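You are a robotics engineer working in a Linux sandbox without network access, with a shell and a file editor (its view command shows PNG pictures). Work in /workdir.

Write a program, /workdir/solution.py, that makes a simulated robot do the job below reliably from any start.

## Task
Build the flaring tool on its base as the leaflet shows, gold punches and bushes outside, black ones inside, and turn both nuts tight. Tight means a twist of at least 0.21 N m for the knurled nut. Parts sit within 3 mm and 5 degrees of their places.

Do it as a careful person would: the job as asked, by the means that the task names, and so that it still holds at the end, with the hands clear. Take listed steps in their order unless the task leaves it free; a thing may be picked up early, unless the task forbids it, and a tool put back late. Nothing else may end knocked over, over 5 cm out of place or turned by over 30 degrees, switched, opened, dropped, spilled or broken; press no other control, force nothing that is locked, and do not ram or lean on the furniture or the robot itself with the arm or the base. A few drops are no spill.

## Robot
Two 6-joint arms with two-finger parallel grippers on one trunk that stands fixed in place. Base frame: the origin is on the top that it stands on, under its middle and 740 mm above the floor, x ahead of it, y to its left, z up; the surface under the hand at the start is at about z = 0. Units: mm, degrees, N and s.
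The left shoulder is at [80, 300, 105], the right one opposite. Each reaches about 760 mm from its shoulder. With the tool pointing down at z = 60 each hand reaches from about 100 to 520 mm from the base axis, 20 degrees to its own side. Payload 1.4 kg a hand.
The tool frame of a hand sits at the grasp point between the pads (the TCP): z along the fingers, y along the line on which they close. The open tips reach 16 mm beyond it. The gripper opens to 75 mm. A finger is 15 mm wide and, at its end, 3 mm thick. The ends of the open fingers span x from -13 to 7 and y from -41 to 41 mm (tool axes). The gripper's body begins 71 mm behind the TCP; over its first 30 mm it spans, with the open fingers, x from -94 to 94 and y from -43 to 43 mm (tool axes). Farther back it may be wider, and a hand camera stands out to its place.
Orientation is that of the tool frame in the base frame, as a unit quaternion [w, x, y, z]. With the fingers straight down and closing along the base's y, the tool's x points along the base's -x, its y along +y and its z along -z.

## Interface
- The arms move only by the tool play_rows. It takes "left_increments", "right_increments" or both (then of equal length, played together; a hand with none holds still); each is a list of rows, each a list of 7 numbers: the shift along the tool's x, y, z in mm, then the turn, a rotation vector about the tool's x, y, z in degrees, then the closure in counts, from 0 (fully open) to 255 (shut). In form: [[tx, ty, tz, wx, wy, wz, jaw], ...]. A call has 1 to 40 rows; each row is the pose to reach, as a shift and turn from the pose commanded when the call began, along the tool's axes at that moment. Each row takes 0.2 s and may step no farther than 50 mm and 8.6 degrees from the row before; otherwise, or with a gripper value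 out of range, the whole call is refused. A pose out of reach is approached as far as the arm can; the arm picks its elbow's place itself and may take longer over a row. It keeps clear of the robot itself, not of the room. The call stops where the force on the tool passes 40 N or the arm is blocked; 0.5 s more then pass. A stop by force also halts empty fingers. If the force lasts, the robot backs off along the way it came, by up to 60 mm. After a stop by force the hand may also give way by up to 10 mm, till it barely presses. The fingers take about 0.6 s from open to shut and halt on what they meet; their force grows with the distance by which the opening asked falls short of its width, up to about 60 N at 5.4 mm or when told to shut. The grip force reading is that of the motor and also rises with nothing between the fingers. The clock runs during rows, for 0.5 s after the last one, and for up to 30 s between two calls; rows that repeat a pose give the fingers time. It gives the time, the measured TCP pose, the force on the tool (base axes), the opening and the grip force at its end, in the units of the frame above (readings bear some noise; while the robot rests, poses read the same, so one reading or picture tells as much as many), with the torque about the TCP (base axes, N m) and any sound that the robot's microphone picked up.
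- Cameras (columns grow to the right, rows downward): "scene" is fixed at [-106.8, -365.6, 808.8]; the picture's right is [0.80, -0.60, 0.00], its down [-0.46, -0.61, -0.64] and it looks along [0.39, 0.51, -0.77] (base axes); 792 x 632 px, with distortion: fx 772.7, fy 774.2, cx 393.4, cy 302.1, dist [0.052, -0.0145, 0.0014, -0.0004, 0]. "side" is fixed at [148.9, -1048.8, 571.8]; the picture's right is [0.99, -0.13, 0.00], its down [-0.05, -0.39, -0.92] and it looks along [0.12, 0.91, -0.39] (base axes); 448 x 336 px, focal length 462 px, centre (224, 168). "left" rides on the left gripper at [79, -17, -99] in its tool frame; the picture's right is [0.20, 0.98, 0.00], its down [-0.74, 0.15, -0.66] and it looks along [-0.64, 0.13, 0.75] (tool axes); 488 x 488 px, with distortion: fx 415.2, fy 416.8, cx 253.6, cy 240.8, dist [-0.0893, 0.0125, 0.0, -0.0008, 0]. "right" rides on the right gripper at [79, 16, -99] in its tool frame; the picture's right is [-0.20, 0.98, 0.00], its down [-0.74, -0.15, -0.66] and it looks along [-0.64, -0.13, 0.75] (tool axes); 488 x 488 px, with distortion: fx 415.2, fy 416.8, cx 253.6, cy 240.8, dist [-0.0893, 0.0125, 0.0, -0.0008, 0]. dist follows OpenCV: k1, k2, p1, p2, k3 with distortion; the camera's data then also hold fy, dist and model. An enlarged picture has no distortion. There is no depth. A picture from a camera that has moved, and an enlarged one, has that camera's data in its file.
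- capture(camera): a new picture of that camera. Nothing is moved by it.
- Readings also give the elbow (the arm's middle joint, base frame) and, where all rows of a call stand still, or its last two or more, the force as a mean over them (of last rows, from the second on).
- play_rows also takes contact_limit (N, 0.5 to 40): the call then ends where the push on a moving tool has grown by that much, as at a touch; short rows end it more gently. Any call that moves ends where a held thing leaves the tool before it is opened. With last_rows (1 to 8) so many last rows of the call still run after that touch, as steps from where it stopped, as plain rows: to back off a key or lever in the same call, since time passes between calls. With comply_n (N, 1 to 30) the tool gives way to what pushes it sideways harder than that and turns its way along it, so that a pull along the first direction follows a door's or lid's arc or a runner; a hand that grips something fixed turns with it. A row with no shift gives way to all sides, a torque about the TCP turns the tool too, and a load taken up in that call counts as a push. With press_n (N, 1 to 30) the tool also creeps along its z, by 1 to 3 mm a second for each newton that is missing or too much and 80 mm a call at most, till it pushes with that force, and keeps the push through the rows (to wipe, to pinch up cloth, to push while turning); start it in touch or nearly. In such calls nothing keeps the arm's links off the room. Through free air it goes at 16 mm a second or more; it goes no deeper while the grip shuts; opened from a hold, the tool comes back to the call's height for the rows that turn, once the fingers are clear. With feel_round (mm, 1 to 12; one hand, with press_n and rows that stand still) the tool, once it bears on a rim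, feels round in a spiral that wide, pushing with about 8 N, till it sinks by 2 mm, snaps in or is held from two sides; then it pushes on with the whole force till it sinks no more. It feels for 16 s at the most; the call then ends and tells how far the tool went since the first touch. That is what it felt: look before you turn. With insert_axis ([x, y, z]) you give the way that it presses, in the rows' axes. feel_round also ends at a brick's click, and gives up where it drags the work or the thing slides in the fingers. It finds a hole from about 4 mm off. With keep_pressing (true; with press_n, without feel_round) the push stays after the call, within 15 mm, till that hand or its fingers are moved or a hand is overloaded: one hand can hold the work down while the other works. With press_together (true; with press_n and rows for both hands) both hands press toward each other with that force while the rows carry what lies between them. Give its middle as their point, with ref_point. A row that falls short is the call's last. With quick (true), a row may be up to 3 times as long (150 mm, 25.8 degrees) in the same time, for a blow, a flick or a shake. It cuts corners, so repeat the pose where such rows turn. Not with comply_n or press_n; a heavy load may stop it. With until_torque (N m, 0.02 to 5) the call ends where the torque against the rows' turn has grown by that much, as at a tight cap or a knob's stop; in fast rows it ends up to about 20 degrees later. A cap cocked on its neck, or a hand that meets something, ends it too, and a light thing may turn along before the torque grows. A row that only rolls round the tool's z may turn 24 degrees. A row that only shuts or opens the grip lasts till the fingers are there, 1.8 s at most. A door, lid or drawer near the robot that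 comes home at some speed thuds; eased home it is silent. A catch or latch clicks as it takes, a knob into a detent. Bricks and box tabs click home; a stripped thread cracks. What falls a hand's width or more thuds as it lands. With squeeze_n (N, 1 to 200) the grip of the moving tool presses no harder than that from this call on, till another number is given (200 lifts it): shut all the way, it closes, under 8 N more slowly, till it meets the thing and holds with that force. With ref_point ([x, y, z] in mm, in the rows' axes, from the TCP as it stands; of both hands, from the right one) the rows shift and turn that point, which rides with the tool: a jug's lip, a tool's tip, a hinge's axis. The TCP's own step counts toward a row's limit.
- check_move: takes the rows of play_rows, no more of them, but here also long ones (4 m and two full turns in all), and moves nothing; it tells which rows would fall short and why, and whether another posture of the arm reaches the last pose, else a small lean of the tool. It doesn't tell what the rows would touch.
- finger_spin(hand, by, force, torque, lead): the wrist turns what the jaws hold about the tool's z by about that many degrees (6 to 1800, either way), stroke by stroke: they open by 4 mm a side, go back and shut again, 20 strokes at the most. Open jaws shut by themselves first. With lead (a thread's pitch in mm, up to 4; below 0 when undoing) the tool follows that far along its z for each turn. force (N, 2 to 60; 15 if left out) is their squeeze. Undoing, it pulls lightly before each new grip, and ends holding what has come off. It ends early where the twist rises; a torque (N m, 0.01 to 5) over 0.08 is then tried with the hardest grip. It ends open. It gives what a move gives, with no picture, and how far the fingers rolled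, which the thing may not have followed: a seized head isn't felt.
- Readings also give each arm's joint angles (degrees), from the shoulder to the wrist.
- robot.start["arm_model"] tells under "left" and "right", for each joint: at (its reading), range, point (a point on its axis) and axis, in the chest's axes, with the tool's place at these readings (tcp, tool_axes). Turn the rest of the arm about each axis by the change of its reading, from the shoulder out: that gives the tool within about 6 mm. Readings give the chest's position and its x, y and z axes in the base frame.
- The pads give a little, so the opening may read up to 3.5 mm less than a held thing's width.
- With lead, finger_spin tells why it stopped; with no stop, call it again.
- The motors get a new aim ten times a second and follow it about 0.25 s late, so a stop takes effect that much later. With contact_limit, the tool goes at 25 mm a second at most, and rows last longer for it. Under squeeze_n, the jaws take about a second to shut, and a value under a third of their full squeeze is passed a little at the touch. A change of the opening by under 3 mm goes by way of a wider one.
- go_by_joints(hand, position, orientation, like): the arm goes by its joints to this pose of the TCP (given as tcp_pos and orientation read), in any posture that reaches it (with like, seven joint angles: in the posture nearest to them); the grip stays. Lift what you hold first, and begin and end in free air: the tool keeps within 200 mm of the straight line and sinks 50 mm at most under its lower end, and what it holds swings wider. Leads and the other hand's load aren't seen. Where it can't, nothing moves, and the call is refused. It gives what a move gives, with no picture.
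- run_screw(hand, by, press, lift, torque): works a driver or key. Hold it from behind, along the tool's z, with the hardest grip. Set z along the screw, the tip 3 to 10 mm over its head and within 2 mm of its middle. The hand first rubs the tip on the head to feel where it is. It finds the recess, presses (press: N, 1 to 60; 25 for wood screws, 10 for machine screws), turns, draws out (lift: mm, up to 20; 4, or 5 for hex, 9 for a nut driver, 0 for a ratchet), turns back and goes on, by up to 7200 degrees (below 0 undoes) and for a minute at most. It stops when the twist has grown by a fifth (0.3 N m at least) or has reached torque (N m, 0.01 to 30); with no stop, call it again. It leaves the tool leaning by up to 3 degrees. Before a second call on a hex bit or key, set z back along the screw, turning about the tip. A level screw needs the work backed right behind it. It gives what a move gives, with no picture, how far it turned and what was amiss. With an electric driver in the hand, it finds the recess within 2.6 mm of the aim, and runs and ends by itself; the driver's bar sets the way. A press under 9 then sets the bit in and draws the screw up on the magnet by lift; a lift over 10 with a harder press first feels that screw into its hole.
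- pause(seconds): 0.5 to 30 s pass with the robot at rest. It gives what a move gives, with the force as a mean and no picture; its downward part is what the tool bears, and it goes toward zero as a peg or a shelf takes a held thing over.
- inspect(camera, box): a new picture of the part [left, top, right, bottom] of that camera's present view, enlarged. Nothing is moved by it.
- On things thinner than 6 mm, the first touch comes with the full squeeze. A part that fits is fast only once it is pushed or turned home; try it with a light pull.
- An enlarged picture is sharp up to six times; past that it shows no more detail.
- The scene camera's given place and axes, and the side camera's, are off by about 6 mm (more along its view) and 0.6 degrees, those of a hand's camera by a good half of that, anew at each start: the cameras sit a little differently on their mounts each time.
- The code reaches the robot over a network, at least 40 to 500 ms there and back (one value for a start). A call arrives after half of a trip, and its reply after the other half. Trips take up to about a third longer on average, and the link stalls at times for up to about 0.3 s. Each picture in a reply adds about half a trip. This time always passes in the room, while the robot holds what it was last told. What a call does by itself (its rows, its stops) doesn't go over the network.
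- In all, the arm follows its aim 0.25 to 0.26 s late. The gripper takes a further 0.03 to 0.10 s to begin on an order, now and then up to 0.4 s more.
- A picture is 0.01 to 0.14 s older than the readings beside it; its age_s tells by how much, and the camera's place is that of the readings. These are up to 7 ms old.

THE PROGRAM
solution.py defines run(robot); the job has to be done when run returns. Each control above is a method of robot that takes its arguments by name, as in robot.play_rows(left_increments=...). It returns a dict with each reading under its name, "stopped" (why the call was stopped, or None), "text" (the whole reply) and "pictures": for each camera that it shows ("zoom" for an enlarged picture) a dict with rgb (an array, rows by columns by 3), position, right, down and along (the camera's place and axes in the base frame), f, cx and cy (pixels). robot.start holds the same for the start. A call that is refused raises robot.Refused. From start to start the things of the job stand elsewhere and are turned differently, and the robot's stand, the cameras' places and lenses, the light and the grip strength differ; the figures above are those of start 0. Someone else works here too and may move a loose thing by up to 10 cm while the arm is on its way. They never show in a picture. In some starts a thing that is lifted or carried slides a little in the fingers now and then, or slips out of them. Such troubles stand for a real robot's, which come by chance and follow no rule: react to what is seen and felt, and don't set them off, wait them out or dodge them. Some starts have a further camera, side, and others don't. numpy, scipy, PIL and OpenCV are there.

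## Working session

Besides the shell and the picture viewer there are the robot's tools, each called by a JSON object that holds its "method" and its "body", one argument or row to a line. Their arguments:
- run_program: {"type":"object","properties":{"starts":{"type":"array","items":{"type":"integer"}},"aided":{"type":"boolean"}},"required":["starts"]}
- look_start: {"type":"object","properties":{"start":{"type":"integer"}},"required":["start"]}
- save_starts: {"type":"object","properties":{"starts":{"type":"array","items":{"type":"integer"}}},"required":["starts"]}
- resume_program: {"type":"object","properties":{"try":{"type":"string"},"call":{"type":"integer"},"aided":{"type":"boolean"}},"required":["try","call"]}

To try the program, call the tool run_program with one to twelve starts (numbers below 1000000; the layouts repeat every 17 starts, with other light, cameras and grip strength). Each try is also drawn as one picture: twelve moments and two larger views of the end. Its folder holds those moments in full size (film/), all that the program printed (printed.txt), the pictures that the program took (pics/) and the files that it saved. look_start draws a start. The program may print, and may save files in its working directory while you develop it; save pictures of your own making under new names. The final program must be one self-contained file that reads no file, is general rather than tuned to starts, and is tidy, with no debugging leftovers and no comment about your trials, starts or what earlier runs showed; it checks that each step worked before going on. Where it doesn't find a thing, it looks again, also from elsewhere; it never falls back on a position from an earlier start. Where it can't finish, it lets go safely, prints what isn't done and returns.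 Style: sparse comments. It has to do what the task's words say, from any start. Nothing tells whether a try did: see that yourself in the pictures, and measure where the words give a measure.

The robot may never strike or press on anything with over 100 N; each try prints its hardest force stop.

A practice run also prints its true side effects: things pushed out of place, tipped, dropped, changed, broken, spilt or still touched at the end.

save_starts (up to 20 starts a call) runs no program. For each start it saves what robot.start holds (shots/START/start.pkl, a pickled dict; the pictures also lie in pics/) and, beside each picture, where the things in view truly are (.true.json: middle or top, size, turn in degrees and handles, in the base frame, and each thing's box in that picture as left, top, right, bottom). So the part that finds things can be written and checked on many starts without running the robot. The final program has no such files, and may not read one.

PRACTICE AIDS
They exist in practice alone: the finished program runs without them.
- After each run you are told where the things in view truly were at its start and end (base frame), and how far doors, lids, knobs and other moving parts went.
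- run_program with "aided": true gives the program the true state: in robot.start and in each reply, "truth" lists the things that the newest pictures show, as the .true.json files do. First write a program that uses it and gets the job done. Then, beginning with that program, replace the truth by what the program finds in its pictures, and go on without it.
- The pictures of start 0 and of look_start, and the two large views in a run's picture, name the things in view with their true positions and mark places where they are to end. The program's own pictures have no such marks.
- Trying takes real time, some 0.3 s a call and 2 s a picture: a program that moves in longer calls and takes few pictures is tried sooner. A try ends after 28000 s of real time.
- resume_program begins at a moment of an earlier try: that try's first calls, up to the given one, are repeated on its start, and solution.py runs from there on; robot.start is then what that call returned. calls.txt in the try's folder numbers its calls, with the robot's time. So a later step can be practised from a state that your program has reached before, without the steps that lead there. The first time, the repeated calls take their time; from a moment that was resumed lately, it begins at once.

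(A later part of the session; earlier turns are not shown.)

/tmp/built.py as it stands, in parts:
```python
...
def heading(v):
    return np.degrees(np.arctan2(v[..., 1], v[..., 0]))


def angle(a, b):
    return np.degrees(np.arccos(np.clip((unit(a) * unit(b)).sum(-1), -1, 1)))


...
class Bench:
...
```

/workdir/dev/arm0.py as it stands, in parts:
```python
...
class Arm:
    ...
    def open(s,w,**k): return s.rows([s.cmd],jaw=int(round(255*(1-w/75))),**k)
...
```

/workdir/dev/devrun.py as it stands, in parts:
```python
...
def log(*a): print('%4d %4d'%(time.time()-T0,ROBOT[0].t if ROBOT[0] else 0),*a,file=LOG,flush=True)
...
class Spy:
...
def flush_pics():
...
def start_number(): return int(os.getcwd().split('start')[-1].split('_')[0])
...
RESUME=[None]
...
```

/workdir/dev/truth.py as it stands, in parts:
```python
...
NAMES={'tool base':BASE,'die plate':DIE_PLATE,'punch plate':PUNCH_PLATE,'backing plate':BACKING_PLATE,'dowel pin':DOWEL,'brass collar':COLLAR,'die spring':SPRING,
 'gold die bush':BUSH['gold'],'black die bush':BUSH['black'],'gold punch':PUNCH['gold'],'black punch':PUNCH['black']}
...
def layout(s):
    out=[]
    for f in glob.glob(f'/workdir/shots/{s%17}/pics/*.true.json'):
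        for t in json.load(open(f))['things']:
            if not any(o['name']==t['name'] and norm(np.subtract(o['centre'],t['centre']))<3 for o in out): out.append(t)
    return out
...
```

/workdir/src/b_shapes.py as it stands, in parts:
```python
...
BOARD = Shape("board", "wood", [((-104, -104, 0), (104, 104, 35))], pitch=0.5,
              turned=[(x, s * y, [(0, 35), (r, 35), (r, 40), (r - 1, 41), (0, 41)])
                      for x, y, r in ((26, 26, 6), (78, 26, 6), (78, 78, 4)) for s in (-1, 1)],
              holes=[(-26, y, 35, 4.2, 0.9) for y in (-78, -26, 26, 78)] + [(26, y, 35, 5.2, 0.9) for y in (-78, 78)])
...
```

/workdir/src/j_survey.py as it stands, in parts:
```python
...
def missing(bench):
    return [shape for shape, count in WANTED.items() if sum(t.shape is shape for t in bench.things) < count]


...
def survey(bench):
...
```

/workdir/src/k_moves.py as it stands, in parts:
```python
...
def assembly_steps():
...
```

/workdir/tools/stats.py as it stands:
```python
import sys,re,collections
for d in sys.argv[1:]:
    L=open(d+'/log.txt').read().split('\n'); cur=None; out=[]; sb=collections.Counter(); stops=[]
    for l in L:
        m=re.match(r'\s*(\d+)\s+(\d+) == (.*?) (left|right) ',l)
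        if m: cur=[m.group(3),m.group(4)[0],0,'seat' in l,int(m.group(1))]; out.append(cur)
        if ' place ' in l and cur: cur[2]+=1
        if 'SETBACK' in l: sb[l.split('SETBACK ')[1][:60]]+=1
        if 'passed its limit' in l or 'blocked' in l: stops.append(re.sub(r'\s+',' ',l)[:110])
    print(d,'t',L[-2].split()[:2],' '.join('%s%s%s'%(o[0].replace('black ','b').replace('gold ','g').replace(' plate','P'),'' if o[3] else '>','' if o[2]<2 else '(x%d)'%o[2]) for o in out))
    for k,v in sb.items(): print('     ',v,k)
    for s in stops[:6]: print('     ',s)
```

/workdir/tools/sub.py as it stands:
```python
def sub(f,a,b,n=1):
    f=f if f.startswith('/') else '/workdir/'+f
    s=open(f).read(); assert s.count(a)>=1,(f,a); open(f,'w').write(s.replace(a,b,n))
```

{"method": "run_program", "body": {
  "starts": [106,117,109,105,102,103,104,108]
}}

```text
start 106: the program ran to its end; ended at 1551 s after 950 calls; force stops 0; side effects: none; picture: runs/035_start106/film.png
truly, at the start (base frame, mm): tool base middle [433.0, -166.0, 58.0], turned -2.0 degrees; die plate middle [189.0, -256.0, 13.0], turned -140.0 degrees; punch plate middle [278.0, -426.0, 19.0], turned 178.0 degrees; backing plate middle [414.0, -377.0, 26.0], turned -94.0 degrees; gold die bush middle [240.0, 212.0, 34.0], turned -88.0 degrees; gold punch middle [484.0, 43.0, 5.0], turned -179.0 degrees; black die bush middle [245.0, 108.0, 34.0], turned -88.0 degrees; black punch middle [486.0, -9.0, 5.0], turned 40.0 degrees; black die bush middle [247.0, 56.0, 34.0], turned -88.0 degrees; black punch middle [360.0, 355.0, 5.0], turned 56.0 degrees; gold die bush middle [243.0, 160.0, 34.0], turned -88.0 degrees; gold punch middle [444.0, -61.0, 5.0], turned -14.0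 degrees; dowel pin middle [264.0, 330.0, 20.0], turned -19.0 degrees; brass collar middle [346.0, 164.0, 40.0], turned -88.0 degrees; die spring middle [398.0, 166.0, 54.0], turned -88.0 degrees; dowel pin middle [394.0, -2.0, 20.0], turned -59.0 degrees
truly, at the end (base frame, mm): tool base middle [217.0, -94.0, 58.0], turned -18.0 degrees; die plate middle [216.0, -94.0, 29.0], turned -18.0 degrees; punch plate middle [216.0, -94.0, 77.0], turned 162.0 degrees; backing plate middle [216.0, -94.0, 98.0], turned 162.0 degrees; brass collar middle [141.0, -69.0, 27.0], turned -139.0 degrees; die spring middle [293.0, -120.0, 51.0], turned -123.0 degrees; knurled nut middle [293.0, -119.0, 109.0], turned 131.0 degrees; knurled nut middle [141.0, -69.0, 110.0], turned -84.0 degrees; tool plate rest middle [329.0, -372.0, 11.0], turned -94.0 degrees; tool parts block middle [322.0, 137.0, 21.0], turned -88.0 degrees
Done: the tool is built and both nuts are tight.

start 117: the program ran to its end; ended at 274 s after 133 calls; force stops 0; side effects: none; picture: runs/035_start117/film.png
truly, at the start (base frame, mm): tool base middle [455.0, 166.0, 58.0], turned -85.0 degrees; die plate middle [160.0, -89.0, 7.0], turned 106.0 degrees; punch plate middle [271.0, 93.0, 7.0], turned 133.0 degrees; backing plate middle [519.0, -176.0, 26.0], turned -84.0 degrees; gold die bush middle [168.0, 400.0, 34.0], turned -95.0 degrees; gold punch middle [421.0, 528.0, 5.0], turned 46.0 degrees; black die bush middle [158.0, 297.0, 34.0], turned -95.0 degrees; black punch middle [285.0, 486.0, 5.0], turned -151.0 degrees; black die bush middle [153.0, 245.0, 34.0], turned -95.0 degrees; gold die bush middle [163.0, 349.0, 34.0], turned -95.0 degrees; gold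 punch middle [538.0, 493.0, 5.0], turned -125.0 degrees; dowel pin middle [172.0, 529.0, 20.0], turned -107.0 degrees; brass collar middle [266.0, 339.0, 40.0], turned -95.0 degrees; die spring middle [318.0, 334.0, 54.0], turned -95.0 degrees; dowel pin middle [305.0, 556.0, 20.0], turned 131.0 degrees; brass collar middle [262.0, 287.0, 40.0], turned -95.0 degrees
truly, at the end (base frame, mm): tool base middle [455.0, 166.0, 58.0], turned -85.0 degrees; die plate middle [160.0, -89.0, 7.0], turned 106.0 degrees; punch plate middle [271.0, 93.0, 7.0], turned 133.0 degrees; backing plate middle [519.0, -176.0, 26.0], turned -84.0 degrees; gold die bush middle [168.0, 400.0, 34.0], turned -95.0 degrees; gold punch middle [421.0, 528.0, 5.0], turned 46.0 degrees; black die bush middle [158.0, 297.0, 34.0], turned -95.0 degrees; black punch middle [285.0, 486.0, 5.0], turned -151.0 degrees; black die bush middle [153.0, 245.0, 34.0], turned -95.0 degrees; black punch middle [635.0, 406.0, 5.0], turned -96.0 degrees; gold die bush middle [163.0, 349.0, 34.0], turned -95.0 degrees; gold punch middle [538.0, 493.0, 5.0], turned -125.0 degrees; dowel pin middle [172.0, 529.0, 20.0], turned -107.0 degrees; brass collar middle [266.0, 339.0, 40.0], turned -95.0 degrees; die spring middle [318.0, 334.0, 54.0], turned -95.0 degrees; dowel pin middle [305.0, 556.0, 20.0], turned 131.0 degrees
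CRASH TypeError("can't multiply sequence by non-int of type 'numpy.bool'")

start 109: the program ran to its end; ended at 396 s after 160 calls; force stops 0; side effects: none; picture: runs/035_start109/film.png
truly, at the start (base frame, mm): tool base middle [457.0, 64.0, 58.0], turned 100.0 degrees; die plate middle [275.0, -226.0, 13.0], turned -108.0 degrees; punch plate middle [430.0, -221.0, 29.0], turned -90.0 degrees; backing plate middle [516.0, -220.0, 26.0], turned -90.0 degrees; gold die bush middle [317.0, 458.0, 34.0], turned -90.0 degrees; gold punch middle [351.0, 148.0, 5.0], turned -88.0 degrees; black die bush middle [317.0, 354.0, 34.0], turned -90.0 degrees; black punch middle [482.0, 239.0, 5.0], turned 134.0 degrees; black die bush middle [317.0, 302.0, 34.0], turned -90.0 degrees; black punch middle [300.0, 191.0, 5.0], turned 176.0 degrees; gold die bush middle [317.0, 406.0, 34.0], turned -90.0 degrees; gold punch middle [124.0, 378.0, 5.0], turned -77.0 degrees; dowel pin middle [393.0, 499.0, 20.0], turned -114.0 degrees; brass collar middle [421.0, 406.0, 40.0], turned -90.0 degrees; die spring middle [473.0, 406.0, 54.0], turned -90.0 degrees; dowel pin middle [264.0, 510.0, 20.0], turned -141.0 degrees
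truly, at the end (base frame, mm): tool base middle [457.0, 64.0, 58.0], turned 100.0 degrees; die plate middle [275.0, -226.0, 13.0], turned -108.0 degrees; punch plate middle [430.0, -221.0, 29.0], turned -90.0 degrees; backing plate middle [516.0, -220.0, 26.0], turned -90.0 degrees; gold die bush middle [317.0, 458.0, 34.0], turned -90.0 degrees; gold punch middle [351.0, 148.0, 5.0], turned -88.0 degrees; black die bush middle [317.0, 354.0, 34.0], turned -90.0 degrees; black punch middle [482.0, 239.0, 5.0], turned 134.0 degrees; black die bush middle [317.0, 302.0, 34.0], turned -90.0 degrees; black punch middle [300.0, 191.0, 5.0], turned 176.0 degrees; gold die bush middle [317.0, 406.0, 34.0], turned -90.0 degrees; gold punch middle [124.0, 378.0, 5.0], turned -77.0 degrees; dowel pin middle [393.0, 499.0, 20.0], turned -114.0 degrees; brass collar middle [421.0, 406.0, 40.0], turned -90.0 degrees; die spring middle [473.0, 406.0, 54.0], turned -90.0 degrees; dowel pin middle [264.0, 510.0, 20.0], turned -141.0 degrees
CRASH TypeError("can't multiply sequence by non-int of type 'numpy.bool'")

start 105: the program ran to its end; ended at 1890 s after 989 calls; force stops 0; side effects: none; picture: runs/035_start105/film.png
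truly, at the start (base frame, mm): tool base middle [436.0, 155.0, 58.0], turned 75.0 degrees; die plate middle [190.0, -168.0, 7.0], turned -171.0 degrees; punch plate middle [178.0, 71.0, 7.0], turned 25.0 degrees; backing plate middle [459.0, -186.0, 26.0], turned -95.0 degrees; gold die bush middle [267.0, 508.0, 34.0], turned -90.0 degrees; gold punch middle [370.0, 288.0, 5.0], turned -93.0 degrees; black die bush middle [267.0, 404.0, 34.0], turned -90.0 degrees; black punch middle [282.0, 187.0, 5.0], turned -38.0 degrees; black die bush middle [267.0, 352.0, 34.0], turned -90.0 degrees; black punch middle [233.0, 175.0, 5.0], turned -166.0 degrees; gold die bush middle [267.0, 456.0, 34.0], turned -90.0 degrees; gold punch middle [484.0, 525.0, 5.0], turned -152.0 degrees; dowel pin middle [188.0, 420.0, 20.0], turned -2.0 degrees; brass collar middle [371.0, 456.0, 40.0], turned -90.0 degrees; die spring middle [423.0, 456.0, 54.0], turned -90.0 degrees; dowel pin middle [241.0, 271.0, 20.0], turned 165.0 degrees
truly, at the end (base frame, mm): tool base middle [233.0, 15.0, 58.0], turned 36.0 degrees; die plate middle [233.0, 16.0, 29.0], turned -144.0 degrees; punch plate middle [233.0, 15.0, 77.0], turned 36.0 degrees; backing plate middle [233.0, 16.0, 98.0], turned -144.0 degrees; gold punch middle [206.0, -4.0, 74.0], turned 91.0 degrees; black punch middle [242.0, 21.0, 74.0], turned -20.0 degrees; dowel pin middle [193.0, -14.0, 26.0], turned -12.0 degrees; brass collar middle [298.0, 62.0, 27.0], turned -159.0 degrees; die spring middle [298.0, 62.0, 51.0], turned -159.0 degrees; dowel pin middle [274.0, 45.0, 26.0], turned 22.0 degrees; brass collar middle [169.0, -32.0, 27.0], turned 36.0 degrees; die spring middle [169.0, -32.0, 51.0], turned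 -174.0 degrees; knurled nut middle [298.0, 62.0, 109.0], turned 104.0 degrees; knurled nut middle [169.0, -32.0, 110.0], turned -167.0 degrees; tool parts block middle [345.0, 430.0, 21.0], turned -90.0 degrees; tool plate rest middle [373.0, -178.0, 11.0], turned -95.0 degrees
Done: the tool is built and both nuts are tight.

start 102: the program ran to its end; ended at 196 s after 84 calls; force stops 0; side effects: none; picture: runs/035_start102/film.png
truly, at the start (base frame, mm): tool base middle [255.0, 111.0, 58.0], turned 150.0 degrees; die plate middle [218.0, -187.0, 7.0], turned -87.0 degrees; punch plate middle [448.0, 133.0, 7.0], turned -119.0 degrees; backing plate middle [509.0, -121.0, 26.0], turned -77.0 degrees; gold die bush middle [317.0, 458.0, 34.0], turned -90.0 degrees; gold punch middle [554.0, 218.0, 5.0], turned -71.0 degrees; black die bush middle [317.0, 354.0, 34.0], turned -90.0 degrees; black punch middle [231.0, 313.0, 5.0], turned -57.0 degrees; black die bush middle [317.0, 302.0, 34.0], turned -90.0 degrees; black punch middle [549.0, 372.0, 5.0], turned 14.0 degrees; gold die bush middle [317.0, 406.0, 34.0], turned -90.0 degrees; gold punch middle [339.0, 246.0, 5.0], turned -134.0 degrees; dowel pin middle [277.0, 246.0, 20.0], turned -29.0 degrees; brass collar middle [421.0, 406.0, 40.0], turned -90.0 degrees; die spring middle [473.0, 406.0, 54.0], turned -90.0 degrees; dowel pin middle [324.0, 510.0, 20.0], turned 60.0 degrees
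truly, at the end (base frame, mm): tool base middle [255.0, 111.0, 58.0], turned 150.0 degrees; die plate middle [218.0, -187.0, 7.0], turned -87.0 degrees; punch plate middle [448.0, 133.0, 7.0], turned -119.0 degrees; backing plate middle [509.0, -121.0, 26.0], turned -77.0 degrees; gold die bush middle [317.0, 458.0, 34.0], turned -90.0 degrees; gold punch middle [554.0, 218.0, 5.0], turned -71.0 degrees; black die bush middle [317.0, 354.0, 34.0], turned -90.0 degrees; black punch middle [231.0, 313.0, 5.0], turned -57.0 degrees; black die bush middle [317.0, 302.0, 34.0], turned -90.0 degrees; black punch middle [549.0, 372.0, 5.0], turned 14.0 degrees; gold die bush middle [317.0, 406.0, 34.0], turned -90.0 degrees; gold punch middle [339.0, 246.0, 5.0], turned -134.0 degrees; dowel pin middle [277.0, 246.0, 20.0], turned -29.0 degrees; brass collar middle [421.0, 406.0, 40.0], turned -90.0 degrees; die spring middle [473.0, 406.0, 54.0], turned -90.0 degrees; dowel pin middle [324.0, 510.0, 20.0], turned 60.0 degrees
CRASH TypeError("can't multiply sequence by non-int of type 'numpy.bool'")

start 103: the program ran to its end; ended at 2106 s after 1024 calls; force stops 0; side effects: none; picture: runs/035_start103/film.png
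truly, at the start (base frame, mm): tool base middle [467.0, -111.0, 58.0], turned -120.0 degrees; die plate middle [336.0, -173.0, 7.0], turned 95.0 degrees; punch plate middle [165.0, -409.0, 13.0], turned -106.0 degrees; backing plate middle [393.0, -467.0, 26.0], turned -112.0 degrees; gold die bush middle [317.0, 208.0, 34.0], turned -90.0 degrees; gold punch middle [224.0, 9.0, 5.0], turned 161.0 degrees; black die bush middle [317.0, 104.0, 34.0], turned -90.0 degrees; black punch middle [192.0, 135.0, 5.0], turned 92.0 degrees; black die bush middle [317.0, 52.0, 34.0], turned -90.0 degrees; black punch middle [134.0, -6.0, 5.0], turned 150.0 degrees; gold die bush middle [317.0, 156.0, 34.0], turned -90.0 degrees; gold punch middle [493.0, 312.0, 5.0], turned 143.0 degrees; dowel pin middle [267.0, 268.0, 20.0], turned 91.0 degrees; brass collar middle [421.0, 156.0, 40.0], turned -90.0 degrees; die spring middle [473.0, 156.0, 54.0], turned -90.0 degrees; dowel pin middle [263.0, 59.0, 20.0], turned -21.0 degrees
truly, at the end (base frame, mm): tool base middle [231.0, -73.0, 58.0], turned 170.0 degrees; die plate middle [232.0, -73.0, 29.0], turned -10.0 degrees; punch plate middle [231.0, -73.0, 77.0], turned 170.0 degrees; backing plate middle [231.0, -73.0, 98.0], turned -10.0 degrees; gold punch middle [263.0, -78.0, 74.0], turned -69.0 degrees; black punch middle [220.0, -71.0, 74.0], turned 1.0 degrees; black punch middle [242.0, -74.0, 74.0], turned 1.0 degrees; dowel pin middle [281.0, -82.0, 26.0], turned -68.0 degrees; brass collar middle [152.0, -59.0, 27.0], turned -160.0 degrees; die spring middle [310.0, -87.0, 51.0], turned -130.0 degrees; dowel pin middle [182.0, -64.0, 26.0], turned 150.0 degrees; brass collar middle [310.0, -87.0, 27.0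], turned -115.0 degrees; die spring middle [152.0, -58.0, 51.0], turned -160.0 degrees; knurled nut middle [310.0, -87.0, 110.0], turned -175.0 degrees; knurled nut middle [152.0, -59.0, 109.0], turned 151.0 degrees; tool plate rest middle [313.0, -435.0, 11.0], turned -112.0 degrees
Done: the tool is built and both nuts are tight.

start 104: the program ran to its end; ended at 1723 s after 1038 calls; force stops 0; side effects: none; picture: runs/035_start104/film.png
truly, at the start (base frame, mm): tool base middle [369.0, 121.0, 58.0], turned -90.0 degrees; die plate middle [318.0, -160.0, 17.0], turned 147.0 degrees; punch plate middle [455.0, -233.0, 29.0], turned -84.0 degrees; backing plate middle [540.0, -224.0, 26.0], turned -84.0 degrees; gold die bush middle [291.0, 474.0, 34.0], turned -82.0 degrees; gold punch middle [254.0, -7.0, 5.0], turned -137.0 degrees; black die bush middle [306.0, 371.0, 34.0], turned -82.0 degrees; black punch middle [635.0, 454.0, 5.0], turned 143.0 degrees; black die bush middle [313.0, 320.0, 34.0], turned -82.0 degrees; black punch middle [442.0, 217.0, 5.0], turned 12.0 degrees; gold die bush middle [298.0, 423.0, 34.0], turned -82.0 degrees; gold punch middle [239.0, 108.0, 5.0], turned -168.0 degrees; dowel pin middle [440.0, 261.0, 20.0], turned 117.0 degrees; brass collar middle [401.0, 438.0, 40.0], turned -82.0 degrees; die spring middle [453.0, 445.0, 54.0], turned -82.0 degrees; dowel pin middle [491.0, 233.0, 20.0], turned -115.0 degrees
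truly, at the end (base frame, mm): tool base middle [228.0, 80.0, 58.0], turned -147.0 degrees; die plate middle [227.0, 80.0, 29.0], turned -147.0 degrees; punch plate middle [228.0, 80.0, 77.0], turned -148.0 degrees; backing plate middle [228.0, 79.0, 98.0], turned 32.0 degrees; brass collar middle [295.0, 123.0, 27.0], turned -147.0 degrees; die spring middle [295.0, 122.0, 51.0], turned -147.0 degrees; dowel pin middle [270.0, 107.0, 26.0], turned 8.0 degrees; brass collar middle [160.0, 36.0, 27.0], turned 63.0 degrees; die spring middle [160.0, 37.0, 51.0], turned -162.0 degrees; knurled nut middle [295.0, 123.0, 110.0], turned -150.0 degrees; knurled nut middle [160.0, 37.0, 109.0], turned 93.0 degrees; tool parts block middle [379.0, 408.0, 21.0], turned -82.0 degrees; tool plate rest middle [455.0, -233.0, 11.0], turned -84.0 degrees
Done: the tool is built and both nuts are tight.

start 108: the program ran to its end; ended at 195 s after 79 calls; force stops 0; side effects: none; picture: runs/035_start108/film.png
truly, at the start (base frame, mm): tool base middle [314.0, 98.0, 58.0], turned -102.0 degrees; die plate middle [247.0, -341.0, 15.0], turned 138.0 degrees; punch plate middle [378.0, -262.0, 29.0], turned -78.0 degrees; backing plate middle [462.0, -245.0, 26.0], turned -78.0 degrees; gold die bush middle [267.0, 408.0, 34.0], turned -90.0 degrees; gold punch middle [267.0, -106.0, 5.0], turned 79.0 degrees; black die bush middle [267.0, 304.0, 34.0], turned -90.0 degrees; black punch middle [468.0, 190.0, 5.0], turned -59.0 degrees; black die bush middle [267.0, 252.0, 34.0], turned -90.0 degrees; black punch middle [172.0, 102.0, 5.0], turned -6.0 degrees; gold die bush middle [267.0, 356.0, 34.0], turned -90.0 degrees; gold punch middle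 [440.0, 55.0, 5.0], turned 62.0 degrees; dowel pin middle [459.0, 468.0, 20.0], turned -150.0 degrees; brass collar middle [371.0, 356.0, 40.0], turned -90.0 degrees; die spring middle [423.0, 356.0, 54.0], turned -90.0 degrees; dowel pin middle [195.0, 256.0, 20.0], turned 136.0 degrees
truly, at the end (base frame, mm): tool base middle [314.0, 98.0, 58.0], turned -102.0 degrees; die plate middle [247.0, -341.0, 15.0], turned 138.0 degrees; punch plate middle [378.0, -262.0, 29.0], turned -78.0 degrees; backing plate middle [462.0, -245.0, 26.0], turned -78.0 degrees; gold die bush middle [267.0, 408.0, 34.0], turned -90.0 degrees; gold punch middle [267.0, -106.0, 5.0], turned 79.0 degrees; black die bush middle [267.0, 304.0, 34.0], turned -90.0 degrees; black punch middle [468.0, 190.0, 5.0], turned -59.0 degrees; black die bush middle [267.0, 252.0, 34.0], turned -90.0 degrees; black punch middle [172.0, 102.0, 5.0], turned -6.0 degrees; gold die bush middle [267.0, 356.0, 34.0], turned -90.0 degrees; gold punch middle [440.0, 55.0, 5.0], turned 62.0 degrees; dowel pin middle [459.0, 468.0, 20.0], turned -150.0 degrees; brass collar middle [371.0, 356.0, 40.0], turned -90.0 degrees; die spring middle [423.0, 356.0, 54.0], turned -90.0 degrees; dowel pin middle [195.0, 256.0, 20.0], turned 136.0 degrees
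CRASH TypeError("can't multiply sequence by non-int of type 'numpy.bool'")
```

```bash
cd /workdir; tail -12 runs/035_start108/log.txt; python3 tools/stats.py runs/035*; grep -h "closely" runs/035*/log.txt
```

```text
  File "/workdir/src/m_main.py", line 147, in <lambda>
    persist(bench, lambda: bench.surveyed or survey(bench))
                                             ~~~~~~^^^^^^^
  File "/workdir/src/j_survey.py", line 219, in survey
    search(bench, whole, close)
    ~~~~~~^^^^^^^^^^^^^^^^^^^^^
  File "/workdir/src/j_survey.py", line 174, in search
    known = bench.things + bench.refuted * (wide.arm is None or worth < 0.92)
                           ~~~~~~~~~~~~~~^~~~~~~~~~~~~~~~~~~~~~~~~~~~~~~~~~~~
TypeError: can't multiply sequence by non-int of type 'numpy.bool'

 353  195 calls 79
runs/035_start102 t ['329', '195'] 
runs/035_start103 t ['3661', '2105'] dieP> bpunch> gpunch> drag> dowel dowel dieP bbush bbush gbush gbush collar collar spring spring punchP bpunch gpunch gpunch bpunch backingP nut nut
runs/035_start104 t ['3139', '1723'] gpunch> gpunch> drag> dowel dowel dieP bbush bbush gbush gbush collar collar spring spring punchP gpunch gpunch bpunch bpunch> bpunch backingP nut nut
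runs/035_start105 t ['3402', '1889'] punchP> drag> dowel dowel dieP bbush bbush gbush gbush collar collar spring spring punchP bpunch bpunch gpunch gpunch backingP nut nut
runs/035_start106 t ['2920', '1550'] drag> dowel dowel dieP bbush bbush gbush gbush collar collar spring spring punchP gpunch gpunch bpunch bpunch backingP nut nut
runs/035_start108 t ['353', '195'] 
runs/035_start109 t ['572', '396'] 
runs/035_start117 t ['471', '274'] 
```

```bash
cd /workdir; cat src/g_find.py
```

```text
from f_calib import *


# ---------------------------------------------------------------- finding things

TABLE = np.array([(40.0, 720.0), (-640.0, 720.0)])


def colour_map(view, colour):
    """Where the picture has this colour, judged against the table's colour in the same camera."""
    if not hasattr(view, "shades"):
        c = np.log((cv2.GaussianBlur(view.rgb.astype(np.float32), (0, 0), 0.9) + 4) / (view.white + 4))
        view.shades = c.mean(2), c[..., 0] - c[..., 1], c[..., 1] - c[..., 2]
    light, red, yellow = view.shades
    if colour == "gold":
        return (yellow > 0.36) & (red > -0.1) & (red < 0.45)
    if colour == "red":
        return (red > 0.28) & (yellow < 0.1)
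    if colour == "blue":
        return (yellow < -0.36) & (red + yellow < -0.6) & (light > -1.1)
    if colour == "black":
        return (light < -0.72) & (yellow < 0.12) & (red < 0.2) & (red + yellow > -0.75)
    if colour == "wood":
        return (red > 0.07) & (red < 0.3) & (yellow > 0.08) & (yellow < 0.45)
    if colour == "steel":
        return (red + 1.5 * yellow - 0.2 * np.maximum(light, 0) < -0.2) & (light > -0.65) & (red + yellow > -0.6)
    table = (abs(red) < 0.09) & (yellow < 0.1) & (yellow - 0.3 * np.maximum(light, 0) > -0.11) & (light > -0.7)
    return table if colour == "table" else ~table & ~colour_map(view, "wood")


def sample(view, image, P):
    """The image's value where each point falls, 0 where it cannot be seen."""
    uv = view.project(P)
    ok = view.shows(uv, 1)
    out = np.zeros(ok.shape, np.float32)
    u, v = np.round(uv[ok]).astype(int).T
    out[ok] = image[v, u]
    return out


def colour_share(view, thing, others=()):
    """How much of what can be seen of a thing has its colour."""
    hulls = [s.corners() for s in thing.solids()[:None if thing.shape.round else 1]]
    if thing.shape is DOWEL and abs(thing.T[2, 2]) > 0.8:
        hulls = [H[H[:, 2] > thing.centre[2]] for H in hulls]
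    v, u = np.nonzero(view.paint(hulls) > view.mask)
    pick = slice(None, None, len(u) // 300 + 1)
    u, v = u[pick], v[pick]
    P = view.eye + view.ray(np.stack([u, v], 1)) * (norm(thing.centre - view.eye) - thing.shape.hi[1])
    seen = colour_map(view, thing.shape.colour)[v, u][~hidden(P, view.eye, others)]
    return seen.sum() / max(len(seen), 1)


def seen_share(view, thing, others=()):
    P = apply(thing.T, thing.shape.edges[::len(thing.shape.edges) // 60, 0])
    return (view.shows(view.project(P)) & ~hidden(P + 3 * unit(view.eye - P), view.eye, others, 1.0)).mean()


def looks_right(view, fit, others, least):
    """Steel may glare, so the colour is not asked for where a whole plate fits well."""
    thing = Thing(fit.things[0].shape, fit.T)
    return colour_share(view, thing, others) > least or (
        thing.shape in PLATES and fit.support > 0.68 and seen_share(view, thing, others) > 0.7)


def outline_guesses(view, shape, known, count):
    """The level poses at which a plate's top best meets edges in the picture, redrawn as if seen from above."""
    reach, top, found = 200 if view.arm else 400, shape.hi[2], []
    middle = view.ground(view.size * (0.5, 0.4 if view.arm else 0.5), top)
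    blank = np.zeros((2 * reach, 2 * reach, 3))
    above = View({"f": 8000, "cx": reach, "cy": reach, "rgb": blank}, shift(*middle) @ shift(z=1e4) @ DOWN)
    poses = shift(*middle[:2]) @ turn(2, np.arange(0, 180, 3))
    outlines = [visible_edges(above, [Thing(shape, T)])[1:] for T in poses]
    uv = np.float32(view.project(above.ground(np.moveaxis(np.indices(above.size)[::-1], 0, -1), top)))
    above.rgb = cv2.remap(view.rgb, uv, None, cv2.INTER_LINEAR)
    taken = view.mask | view.cover(t for t in known if t.shape is not RACK)
    above.mask = cv2.dilate(cv2.remap(taken, uv, None, cv2.INTER_NEAREST, borderValue=1), np.ones((5, 5)))
    peaks = [(votes, shift(*(above.ground(above.c + d, top) - middle)) @ T)
             for T, outline in zip(poses, outlines) for votes, d in best_shifts(above, *outline, reach, count)]
    for _, T in sorted(peaks, key=lambda p: -p[0]):
        if len(found) < count and all(norm((T - other)[:3, 3]) > 12 for other in found):
            found.append(T)
            yield T


def slab_guesses(view, shape, z, known, count):
    """The level poses, with the underside at z, at which a big thing's top best covers its colour."""
    lo, hi = shape.solids[0].corners().min(0), shape.solids[0].corners().max(0)
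    x, y = grid(np.linspace(lo[0] + 5, hi[0] - 5, 10), np.linspace(lo[1] + 5, hi[1] - 5, 5))
    inner = np.stack([x, y, np.full_like(x, hi[2])], 1)
    rim = (abs(x - x.mean()) > np.ptp(x) / 2.01, abs(y) > np.ptp(y) / 2.01)
    outer = np.concatenate([inner[rim[k]] + 15 * np.sign(inner[rim[k]] - inner.mean(0)) * np.eye(3)[k] for k in (0, 1)])
    image = colour_map(view, shape.colour) * np.float32(2) - 1
    image[view.cover(t for t in known if t.shape.colour == shape.colour or t.shape is LEAFLET) > 0] = -1
    if shape is RACK:
        image[view.cover(t for t in known if t.shape in PLATES) > 0] = 0
    if shape is LEAFLET:
        x, y = grid(np.arange(470, 680, 10), np.arange(-350, 400, 12))
        inner = grid((4, 40, 90, 140), np.linspace(-203, 203, 16), [0]).T
        outer = np.concatenate([apply(inv(LEAFLET_SLANT), grid([-12], np.linspace(-200, 200, 14), [0]).T),
                                grid((10, 30, 50, 70), (-238, -222, 222, 238), [0]).T])
        turns = turn(2, np.arange(-15, 16, 2.5)) @ LEAFLET_SLANT
    else:
        x, y = grid(*(np.arange(*span, hi[1] / 13 + 3) for span in TABLE))
        near = cv2.dilate(np.where(view.mask, 0, image), np.ones((7, 7)))
        ok = np.sum([sample(view, near, np.stack([x + u, y + v, 0 * x + z + hi[2]], 1)) > 0
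                     for u, v in grid((-0.6, 0, 0.6), (-0.6, 0, 0.6)).T * hi[1]], 0) > 2
        x, y, turns = x[ok], y[ok], turn(2, np.arange(0, 360 if shape is BOARD else 180, 5))
    terms = [(image, inner), (-image, outer)]
    if shape is BOARD:
        terms += [(colour_map(view, colour) * np.float32(1.5),
                   np.concatenate([grid((u - 5, u + 5), (v - 5, v + 5), [w + part.hi[2] - 3]).T
                                   for part, u, v, w in BOARD_STOCK if part.colour == colour]))
                  for colour in ("gold", "blue", "black")]
    at = np.stack([x, y, 0 * x + z], 1)
    score = np.array([sum(sample(view, values, at[:, None] + apply(R, P)).mean(1) for values, P in terms) for R in turns])
    found = []
    while len(found) < count and score.size and score.max() > 0.4:
        k, i = np.unravel_index(score.argmax(), score.shape)
        found += [shift(*at[i]) @ turns[k] @ R for R in turn(2, [0, 90] if shape is RACK else [0])]
        score[:, norm(at - at[i], axis=1) < (60 if shape is BOARD else 30)] = -2
    return found


def stocked(board):
    return [Thing(shape, board.T @ shift(x, y, z), board) for shape, x, y, z in BOARD_STOCK]


def find_slab(view, shape, known):
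    """The best place of a big thing in a view, with its worth."""
    others, loose, found = solids_of(known), shape in PLATES, [(0.0, None)]
    for T in itertools.chain(slab_guesses(view, shape, 12 * loose, known, 6),
                             outline_guesses(view, shape, known, 3) if loose else ()):
        thing = Thing(shape, T)
        fit = Fit(view, [thing] + (stocked(thing) if shape is BOARD else []),
                  (12, 12, 10, 6, 5, 3) if loose else (12, 12, 5, 0.7, 0.7, 3), others,
                  T[:3, :3] if loose else np.eye(3), 5, 16 if loose else 40, spins(UP, 4.5), 2)
        thing.T = fit.T
        log('      slab', shape.name, thing.centre, round(fit.support, 2), round(colour_share(view, thing, others), 2), round(seen_share(view, thing), 2))
        if seen_share(view, thing) > 0.35 and looks_right(view, fit, others, 0.35):
            found.append((fit.support, thing))
        if found[-1][0] > 0.8:
            break
    return max(found, key=lambda f: f[0])


def supports_among(things):
    return solids_of(t for t in things if not t.shape.round and t.shape is not LEAFLET)


def floor_under(P, supports):
    z = np.zeros(P.shape[:-1])
    for s in supports:
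        over = (abs(s.local(P))[..., :2] < s.half[:2]).all(-1)
        z = np.maximum(z, over * (s.T[2, 3] + s.half[2]))
    return z


def skin(shape, spacing):
    """Points on a shape's edges and barrels."""
    P = [shape.edges[::max(1, round(spacing / shape.pitch)), 0]]
    for x, y, r, z0, z1 in shape.barrels:
        a, z = grid(np.arange(8) * np.pi / 4, np.arange(z0, z1, spacing))
        P.append(np.stack([x + r * np.cos(a), y + r * np.sin(a), z], 1))
    return np.concatenate(P)


def height_above(shape, T, supports):
    P = apply(T, skin(shape, 3))
    return (P[..., 2] - floor_under(P, supports)).min(-1)


def resting_tilts(shape):
    if shape in PUNCH.values():
        return 83, 180
    if shape in BUSH.values():
        return 0, 82, 90, 180
    return (0, 90, 180) if shape is NUT else (0, 90)


def pin_guesses(view, shape, blob, corner, supports):
    """Poses of a turned part whose silhouette best matches a blob, with how well they do."""
    v, u = np.nonzero(blob)
    uv = np.array([u.mean(), v.mean()]) + corner
    middle = (shape.lo + shape.hi) / 2
    near = [s for s in supports if min(s.distance(view.ground(uv, z)) for z in (10, 40)) < 22]
    levels = {0} | {round(s.T[2, 3] + s.extent[2]) for s in near}
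    stances = [(tilt, level, 0.1 * (tilt == 180)) for tilt in resting_tilts(shape) for level in levels]
    stances += [(0, level - shape.shank, 0.05) for level in levels if 0 < shape.shank < level]
    stances += [(tilt, 0, 0.12) for tilt in (35, 50, 65, 115, 135) if near and shape.hi[2] > 20]
    found = []
    for tilt, level, odd in stances:
        for R in turn(2, np.arange(0, 360, 15) if tilt % 180 else [0]) @ turn(1, tilt):
            hulls = [apply(R, s.corners() - middle) for s in shape.solids]
            low = min(H[:, 2].min() for H in hulls)
            for cut in (-20, 3, 18) if shape is DOWEL and tilt == 0 else [-99]:
                part = [np.maximum(H, (-99, -99, cut)) for H in hulls]
                lump = np.average([H.mean(0) for H in part], 0, [s.half[0] * s.half[2] for s in shape.solids])
                centre = view.ground(uv, level - low + lump[2]) - lump
                canvas = np.zeros(blob.shape, np.uint8)
                for H in part:
                    outline = cv2.convexHull(np.int32((view.project(H + centre) - corner) * 4))
                    cv2.fillConvexPoly(canvas, outline, 1, shift=2)
                overlap = (canvas & blob).sum() / (canvas | blob).sum()
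                found.append((overlap - odd, tilt, level, shift(*centre) @ R @ shift(*-middle)))
    found.sort(key=lambda f: -f[0])
    out = []
    for overlap, tilt, level, T in found[:60]:
        if overlap > max(0.25, found[0][0] - 0.25) and sum(o[1:3] == (tilt, level) for o in out) < 2:
            if level not in levels or -8 < height_above(shape, T, near) < 3:
                out.append((overlap, tilt, level, T))
    return [(overlap, T) for overlap, _, _, T in out[:5]]


def blobs(view, colour, blank):
    """Patches of one colour, each as a cut-out mask, the cut-out's corner and its area in square mm."""
    image = np.uint8(colour_map(view, colour) & (blank == 0) & (view.mask == 0))
    image = cv2.morphologyEx(image, cv2.MORPH_CLOSE, np.ones((3, 3)))
    count, labels, stats, centres = cv2.connectedComponentsWithStats(image)
    for k in range(1, count):
        x, y, w, h, pixels = stats[k]
        scale = view.scale(view.ground(centres[k], 10))
        if pixels > 10 and 25 < pixels / scale ** 2 < 1800 and max(w, h) < 60 * scale:
            pad = int(20 * scale)
            blob = np.pad(np.uint8(labels[y:y + h, x:x + w] == k), pad)
            cv2.fillPoly(blob, cv2.findContours(blob, cv2.RETR_EXTERNAL, cv2.CHAIN_APPROX_NONE)[0], 1)
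            yield blob, np.array([x - pad, y - pad]), view.ground(centres[k], 10)


def find_pins(view, shapes, known):
    """The turned parts of these shapes that a view shows besides the known things, each with its worth."""
    others, found = solids_of(known), []
    supports = supports_among(known)
    bores = [rod(apply(t.T, (x, y, z - 1)), apply(t.T, (x, y, z)), r + 2) for t in known for x, y, z, r, _ in t.shape.holes]
    for colour in sorted({shape.colour for shape in shapes}):
        alike = [t for t in known if t.shape.colour == colour or t.shape.round or t.shape is LEAFLET]
        covered = solids_of(alike) + bores + solids_of(t for t in known if t.shape is BASE)[1:]
        blank = view.paint([Solid(s.T, s.half + 2, s.rounded).corners() for s in covered])
        for blob, corner, at in blobs(view, colour, blank):
            if not ((TABLE[:, 0] < at[:2]) & (at[:2] < TABLE[:, 1])).all():
                continue
            fits = [(0.0, None)]
            for shape in (s for s in PINS if s.colour == colour):
                for overlap, T in pin_guesses(view, shape, blob, corner, supports):
                    lying = lies(shape, T)
                    fit = Fit(view, [Thing(shape, T)], (4, 4, 1, 1 + 2 * lying, 1 + 2 * lying, 8), others, reach=2,
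                              search=6, tries=spins(UP, 8 * lying, 4), keep=2 - lying)
                    if fit.support > 0.45 and seen_share(view, Thing(shape, fit.T), others) > 0.6:
                        fits.append((fit.score + fit.support / 2 + overlap / 2, Thing(shape, fit.T)))
            worth, thing = max(fits, key=lambda f: f[0])
            thing and log('      pin', thing.shape.name, thing.centre, round(worth, 2), 'tilt', round(angle(thing.T[:3, 2], UP)), round(heading(thing.T[:3, 2])))
            if worth > 0.75 and thing.shape in shapes:
                found.append((worth, thing))
    return found


def fit_tumbled(view, thing, others):
    """The pose of a turned part in a close view, however it may have come to rest."""
    shape = thing.shape
    poses = [shift(*thing.centre) @ turn(2, yaw) @ turn(1, tilt) @ shift(z=-shape.hi[2] / 2) for tilt in range(0, 181, 30)
             for yaw in np.arange(0, 360, 360 / (1 + int(11 * np.sin(np.radians(tilt)))))]
    return max((Fit(view, [Thing(shape, T)], (6, 6, 6, 15, 15, 15), others, reach=4, search=14, keep=1) for T in poses),
               key=lambda fit: fit.score * (fit.count > 60))
```

```bash
cd /workdir; PYTHONPATH=tools python3 - <<'E'
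from sub import sub
sub('src/j_survey.py','''            known = bench.things + bench.refuted * (wide.arm is None or worth < 0.92)
''','''            known = bench.things + ([] if wide.arm and worth > 0.92 else bench.refuted)
''')
E
ls dev/sol_*; cat dev/sol_survey.py 2>/dev/null; grep -n "\] \* (\|\* (.*<\|\* (.*>" src/*.py | head -40
```

```text
dev/sol_full.py
dev/sol_servo.py
dev/sol_skills.py
dev/sol_survey.py
import sys; sys.path[:0]=['/workdir/dev','/workdir/src']
from devrun import *
from k_skills import *
def report(bench):
    lay=layout(start_number())
    for t in bench.things:
        tr=[np.array(x['centre']) for x in lay if NAMES.get(x['name']) is t.shape]
        if t.on is None or t.shape is BOARD: log('THING',t.shape.name,t.centre,min((t.centre-c for c in tr),key=norm) if tr else '', 'tilt %d/%d'%(angle(t.T[:3,2],UP),heading(t.T[:3,2])))
    log('limits',bench.limits)
def run(robot):
    robot=Spy(robot); bench=Bench(robot)
    try: survey(bench)
    except Exception as e: log(traceback.format_exc()); print('FAIL',e)
    report(bench); flush_pics(); save(bench,'bench.pkl'); log('calls',robot.n)
src/b_shapes.py:21:                edges.append(np.stack(np.broadcast_arrays(P, e[k], e[i] * (2 * si - 1), e[j] * (2 * sj - 1)), 1))
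src/b_shapes.py:71:    shape.spheres = np.c_[shape.hull[::2] * (0.95, 0.95, 1), np.full(len(shape.hull) // 2, 1.5)]
src/c_vision.py:83:            at = np.float32(uv[:, None] + s[:, None] * n[:, None] + side * (n[:, None, ::-1] * (1, -1)))
src/c_vision.py:122:    return P, uv, unit(view.project(P + 0.05 * tangent) - uv)[:, ::-1] * (-1, 1)
src/d_arm.py:142:        q = q - self.errors[:6] - np.r_[0, self.errors[6:10], 0] * (0, 8, 4, 0, 0, 0)
src/d_arm.py:150:        return np.stack([sum(m * (np.cross(p - at[j], -0.00981 * UP) * L[j][..., :3, int(j < 4)]).sum(-1)
src/d_arm.py:197:        gap = clearance(np.concatenate(P, 1), radii, solids, floor=-brush * (radii < 1.7), deepest=deepest)
src/d_arm.py:243:        doubt = lever @ self.doubt @ lever.T + np.diag([0.01 + 20 * (norm(miss[:3]) > 8)] * 3 + [0.0005] * 3)
src/d_arm.py:259:        return self.play(aims[1:] + aims[-1:] * (hold - 1))
src/d_arm.py:284:            k = (gaps.clip(0, need) + 0.01 * np.arange(len(ups)) * (gaps.max() < need)).argmax()
src/e_paths.py:21:    tucked, swung = np.array([q[0], -15, 100, 75, q[4], q[5]]), q - (0, 14 * (q[1] > 0), 0, 0, 0, 0)
src/e_paths.py:57:    at = arm.mount[:3, 3] + far[:, None] * (arm.mount[:3, :3] @ unit(np.array([0, -0.2, 1])))
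src/g_find.py:263:               key=lambda fit: fit.score * (fit.count > 60))
src/i_bench.py:84:            ok &= s.distance(P * (1, 1, 0)) > 5
src/j_survey.py:14:            for target in [bench.board] * (arm.side > 0 and len(visited) % 3 != 2) + [bench.base]:
src/j_survey.py:72:        holds = ((uv > corners[:, None] + 14 * (corners[:, None] > 0))
src/j_survey.py:73:                 & (uv < corners[:, None] + size - 14 * (corners[:, None] + size < view.size - 1))).all(2)
src/k_moves.py:38:    on_base = bench.base.solids()[0].distance(T[:3, 3] * (1, 1, 0)) < 1
src/k_moves.py:42:                screens=[s for s in room if s.distance(centre) < 70], veer=unit(out) * (norm(out) < 135 and not on_base))
src/l_skills.py:70:        thing.T = shift(*sight / -sight[2] * height * (abs(height) < 8)) @ tumbled.T
src/l_skills.py:192:        aside[:] = np.dot(dither, [(y, -x), (x, y)]) - 1.3 * arm.pose[:2, 2] * (seat.shape in PUNCH.values())
```

```bash
cd /workdir; python3 --version; cat >> dev/devrun.py <<'E'
HITS=set()
def _hit(code,line):
    if '/workdir/src/' in code.co_filename: HITS.add((os.path.basename(code.co_filename),line))
    return sys.monitoring.DISABLE
def cover():
    sys.monitoring.use_tool_id(1,'cov'); sys.monitoring.register_callback(1,sys.monitoring.events.LINE,_hit); sys.monitoring.set_events(1,sys.monitoring.events.LINE)
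def save_cover(name='cover.txt'):
    import linecache
    open(name,'w').write(''.join('%s\t%s\n'%(f,linecache.getline('/workdir/src/'+f,l).strip()) for f,l in sorted(HITS)))
E
cat > dev/sol_survey.py <<'E'
import sys; sys.path[:0]=['/workdir/dev','/workdir/src']
from devrun import *
from m_main import *
def report(bench):
    lay=layout(start_number())
    for t in bench.things:
        tr=[np.array(x['centre']) for x in lay if NAMES.get(x['name']) is t.shape]
        if t.on is None or t.shape is BOARD: log('THING',t.shape.name,t.centre,min((t.centre-c for c in tr),key=norm) if tr else '', 'tilt %d/%d'%(angle(t.T[:3,2],UP),heading(t.T[:3,2])))
    log('limits',bench.limits,'missing',[s.name for s in missing(bench)])
def run(robot):
    cover(); robot=Spy(robot); bench=Bench(robot)
    try: survey(bench)
    except Exception as e: log(traceback.format_exc()); print('FAIL',e)
    report(bench); flush_pics(); log('calls',robot.n); save_cover()
E
cat > dev/sol_full.py <<'E'
import sys,os,shutil; sys.path[:0]=['/workdir/dev','/workdir/src']
from devrun import *
import m_main
RESUME_FROM=None
def run(robot):
    cover(); robot=Spy(robot)
    if RESUME_FROM: RESUME[0]='/workdir/runs/%s/state/%d.pkl'%RESUME_FROM; robot.n=RESUME_FROM[1]
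    try: m_main.run(robot)
    except Exception: log(traceback.format_exc()); raise
    finally: flush_pics(); log('calls',robot.n); save_cover()
E
cp dev/sol_survey.py solution.py; cd /tmp; python3 -c "
import sys; sys.path[:0]=['/workdir/dev','/workdir/src']
from devrun import *
cover(); import m_main; m_main.assembly_steps(); save_cover('/tmp/c.txt'); print(len(HITS))"
```

```text
Python 3.13.15
175
```

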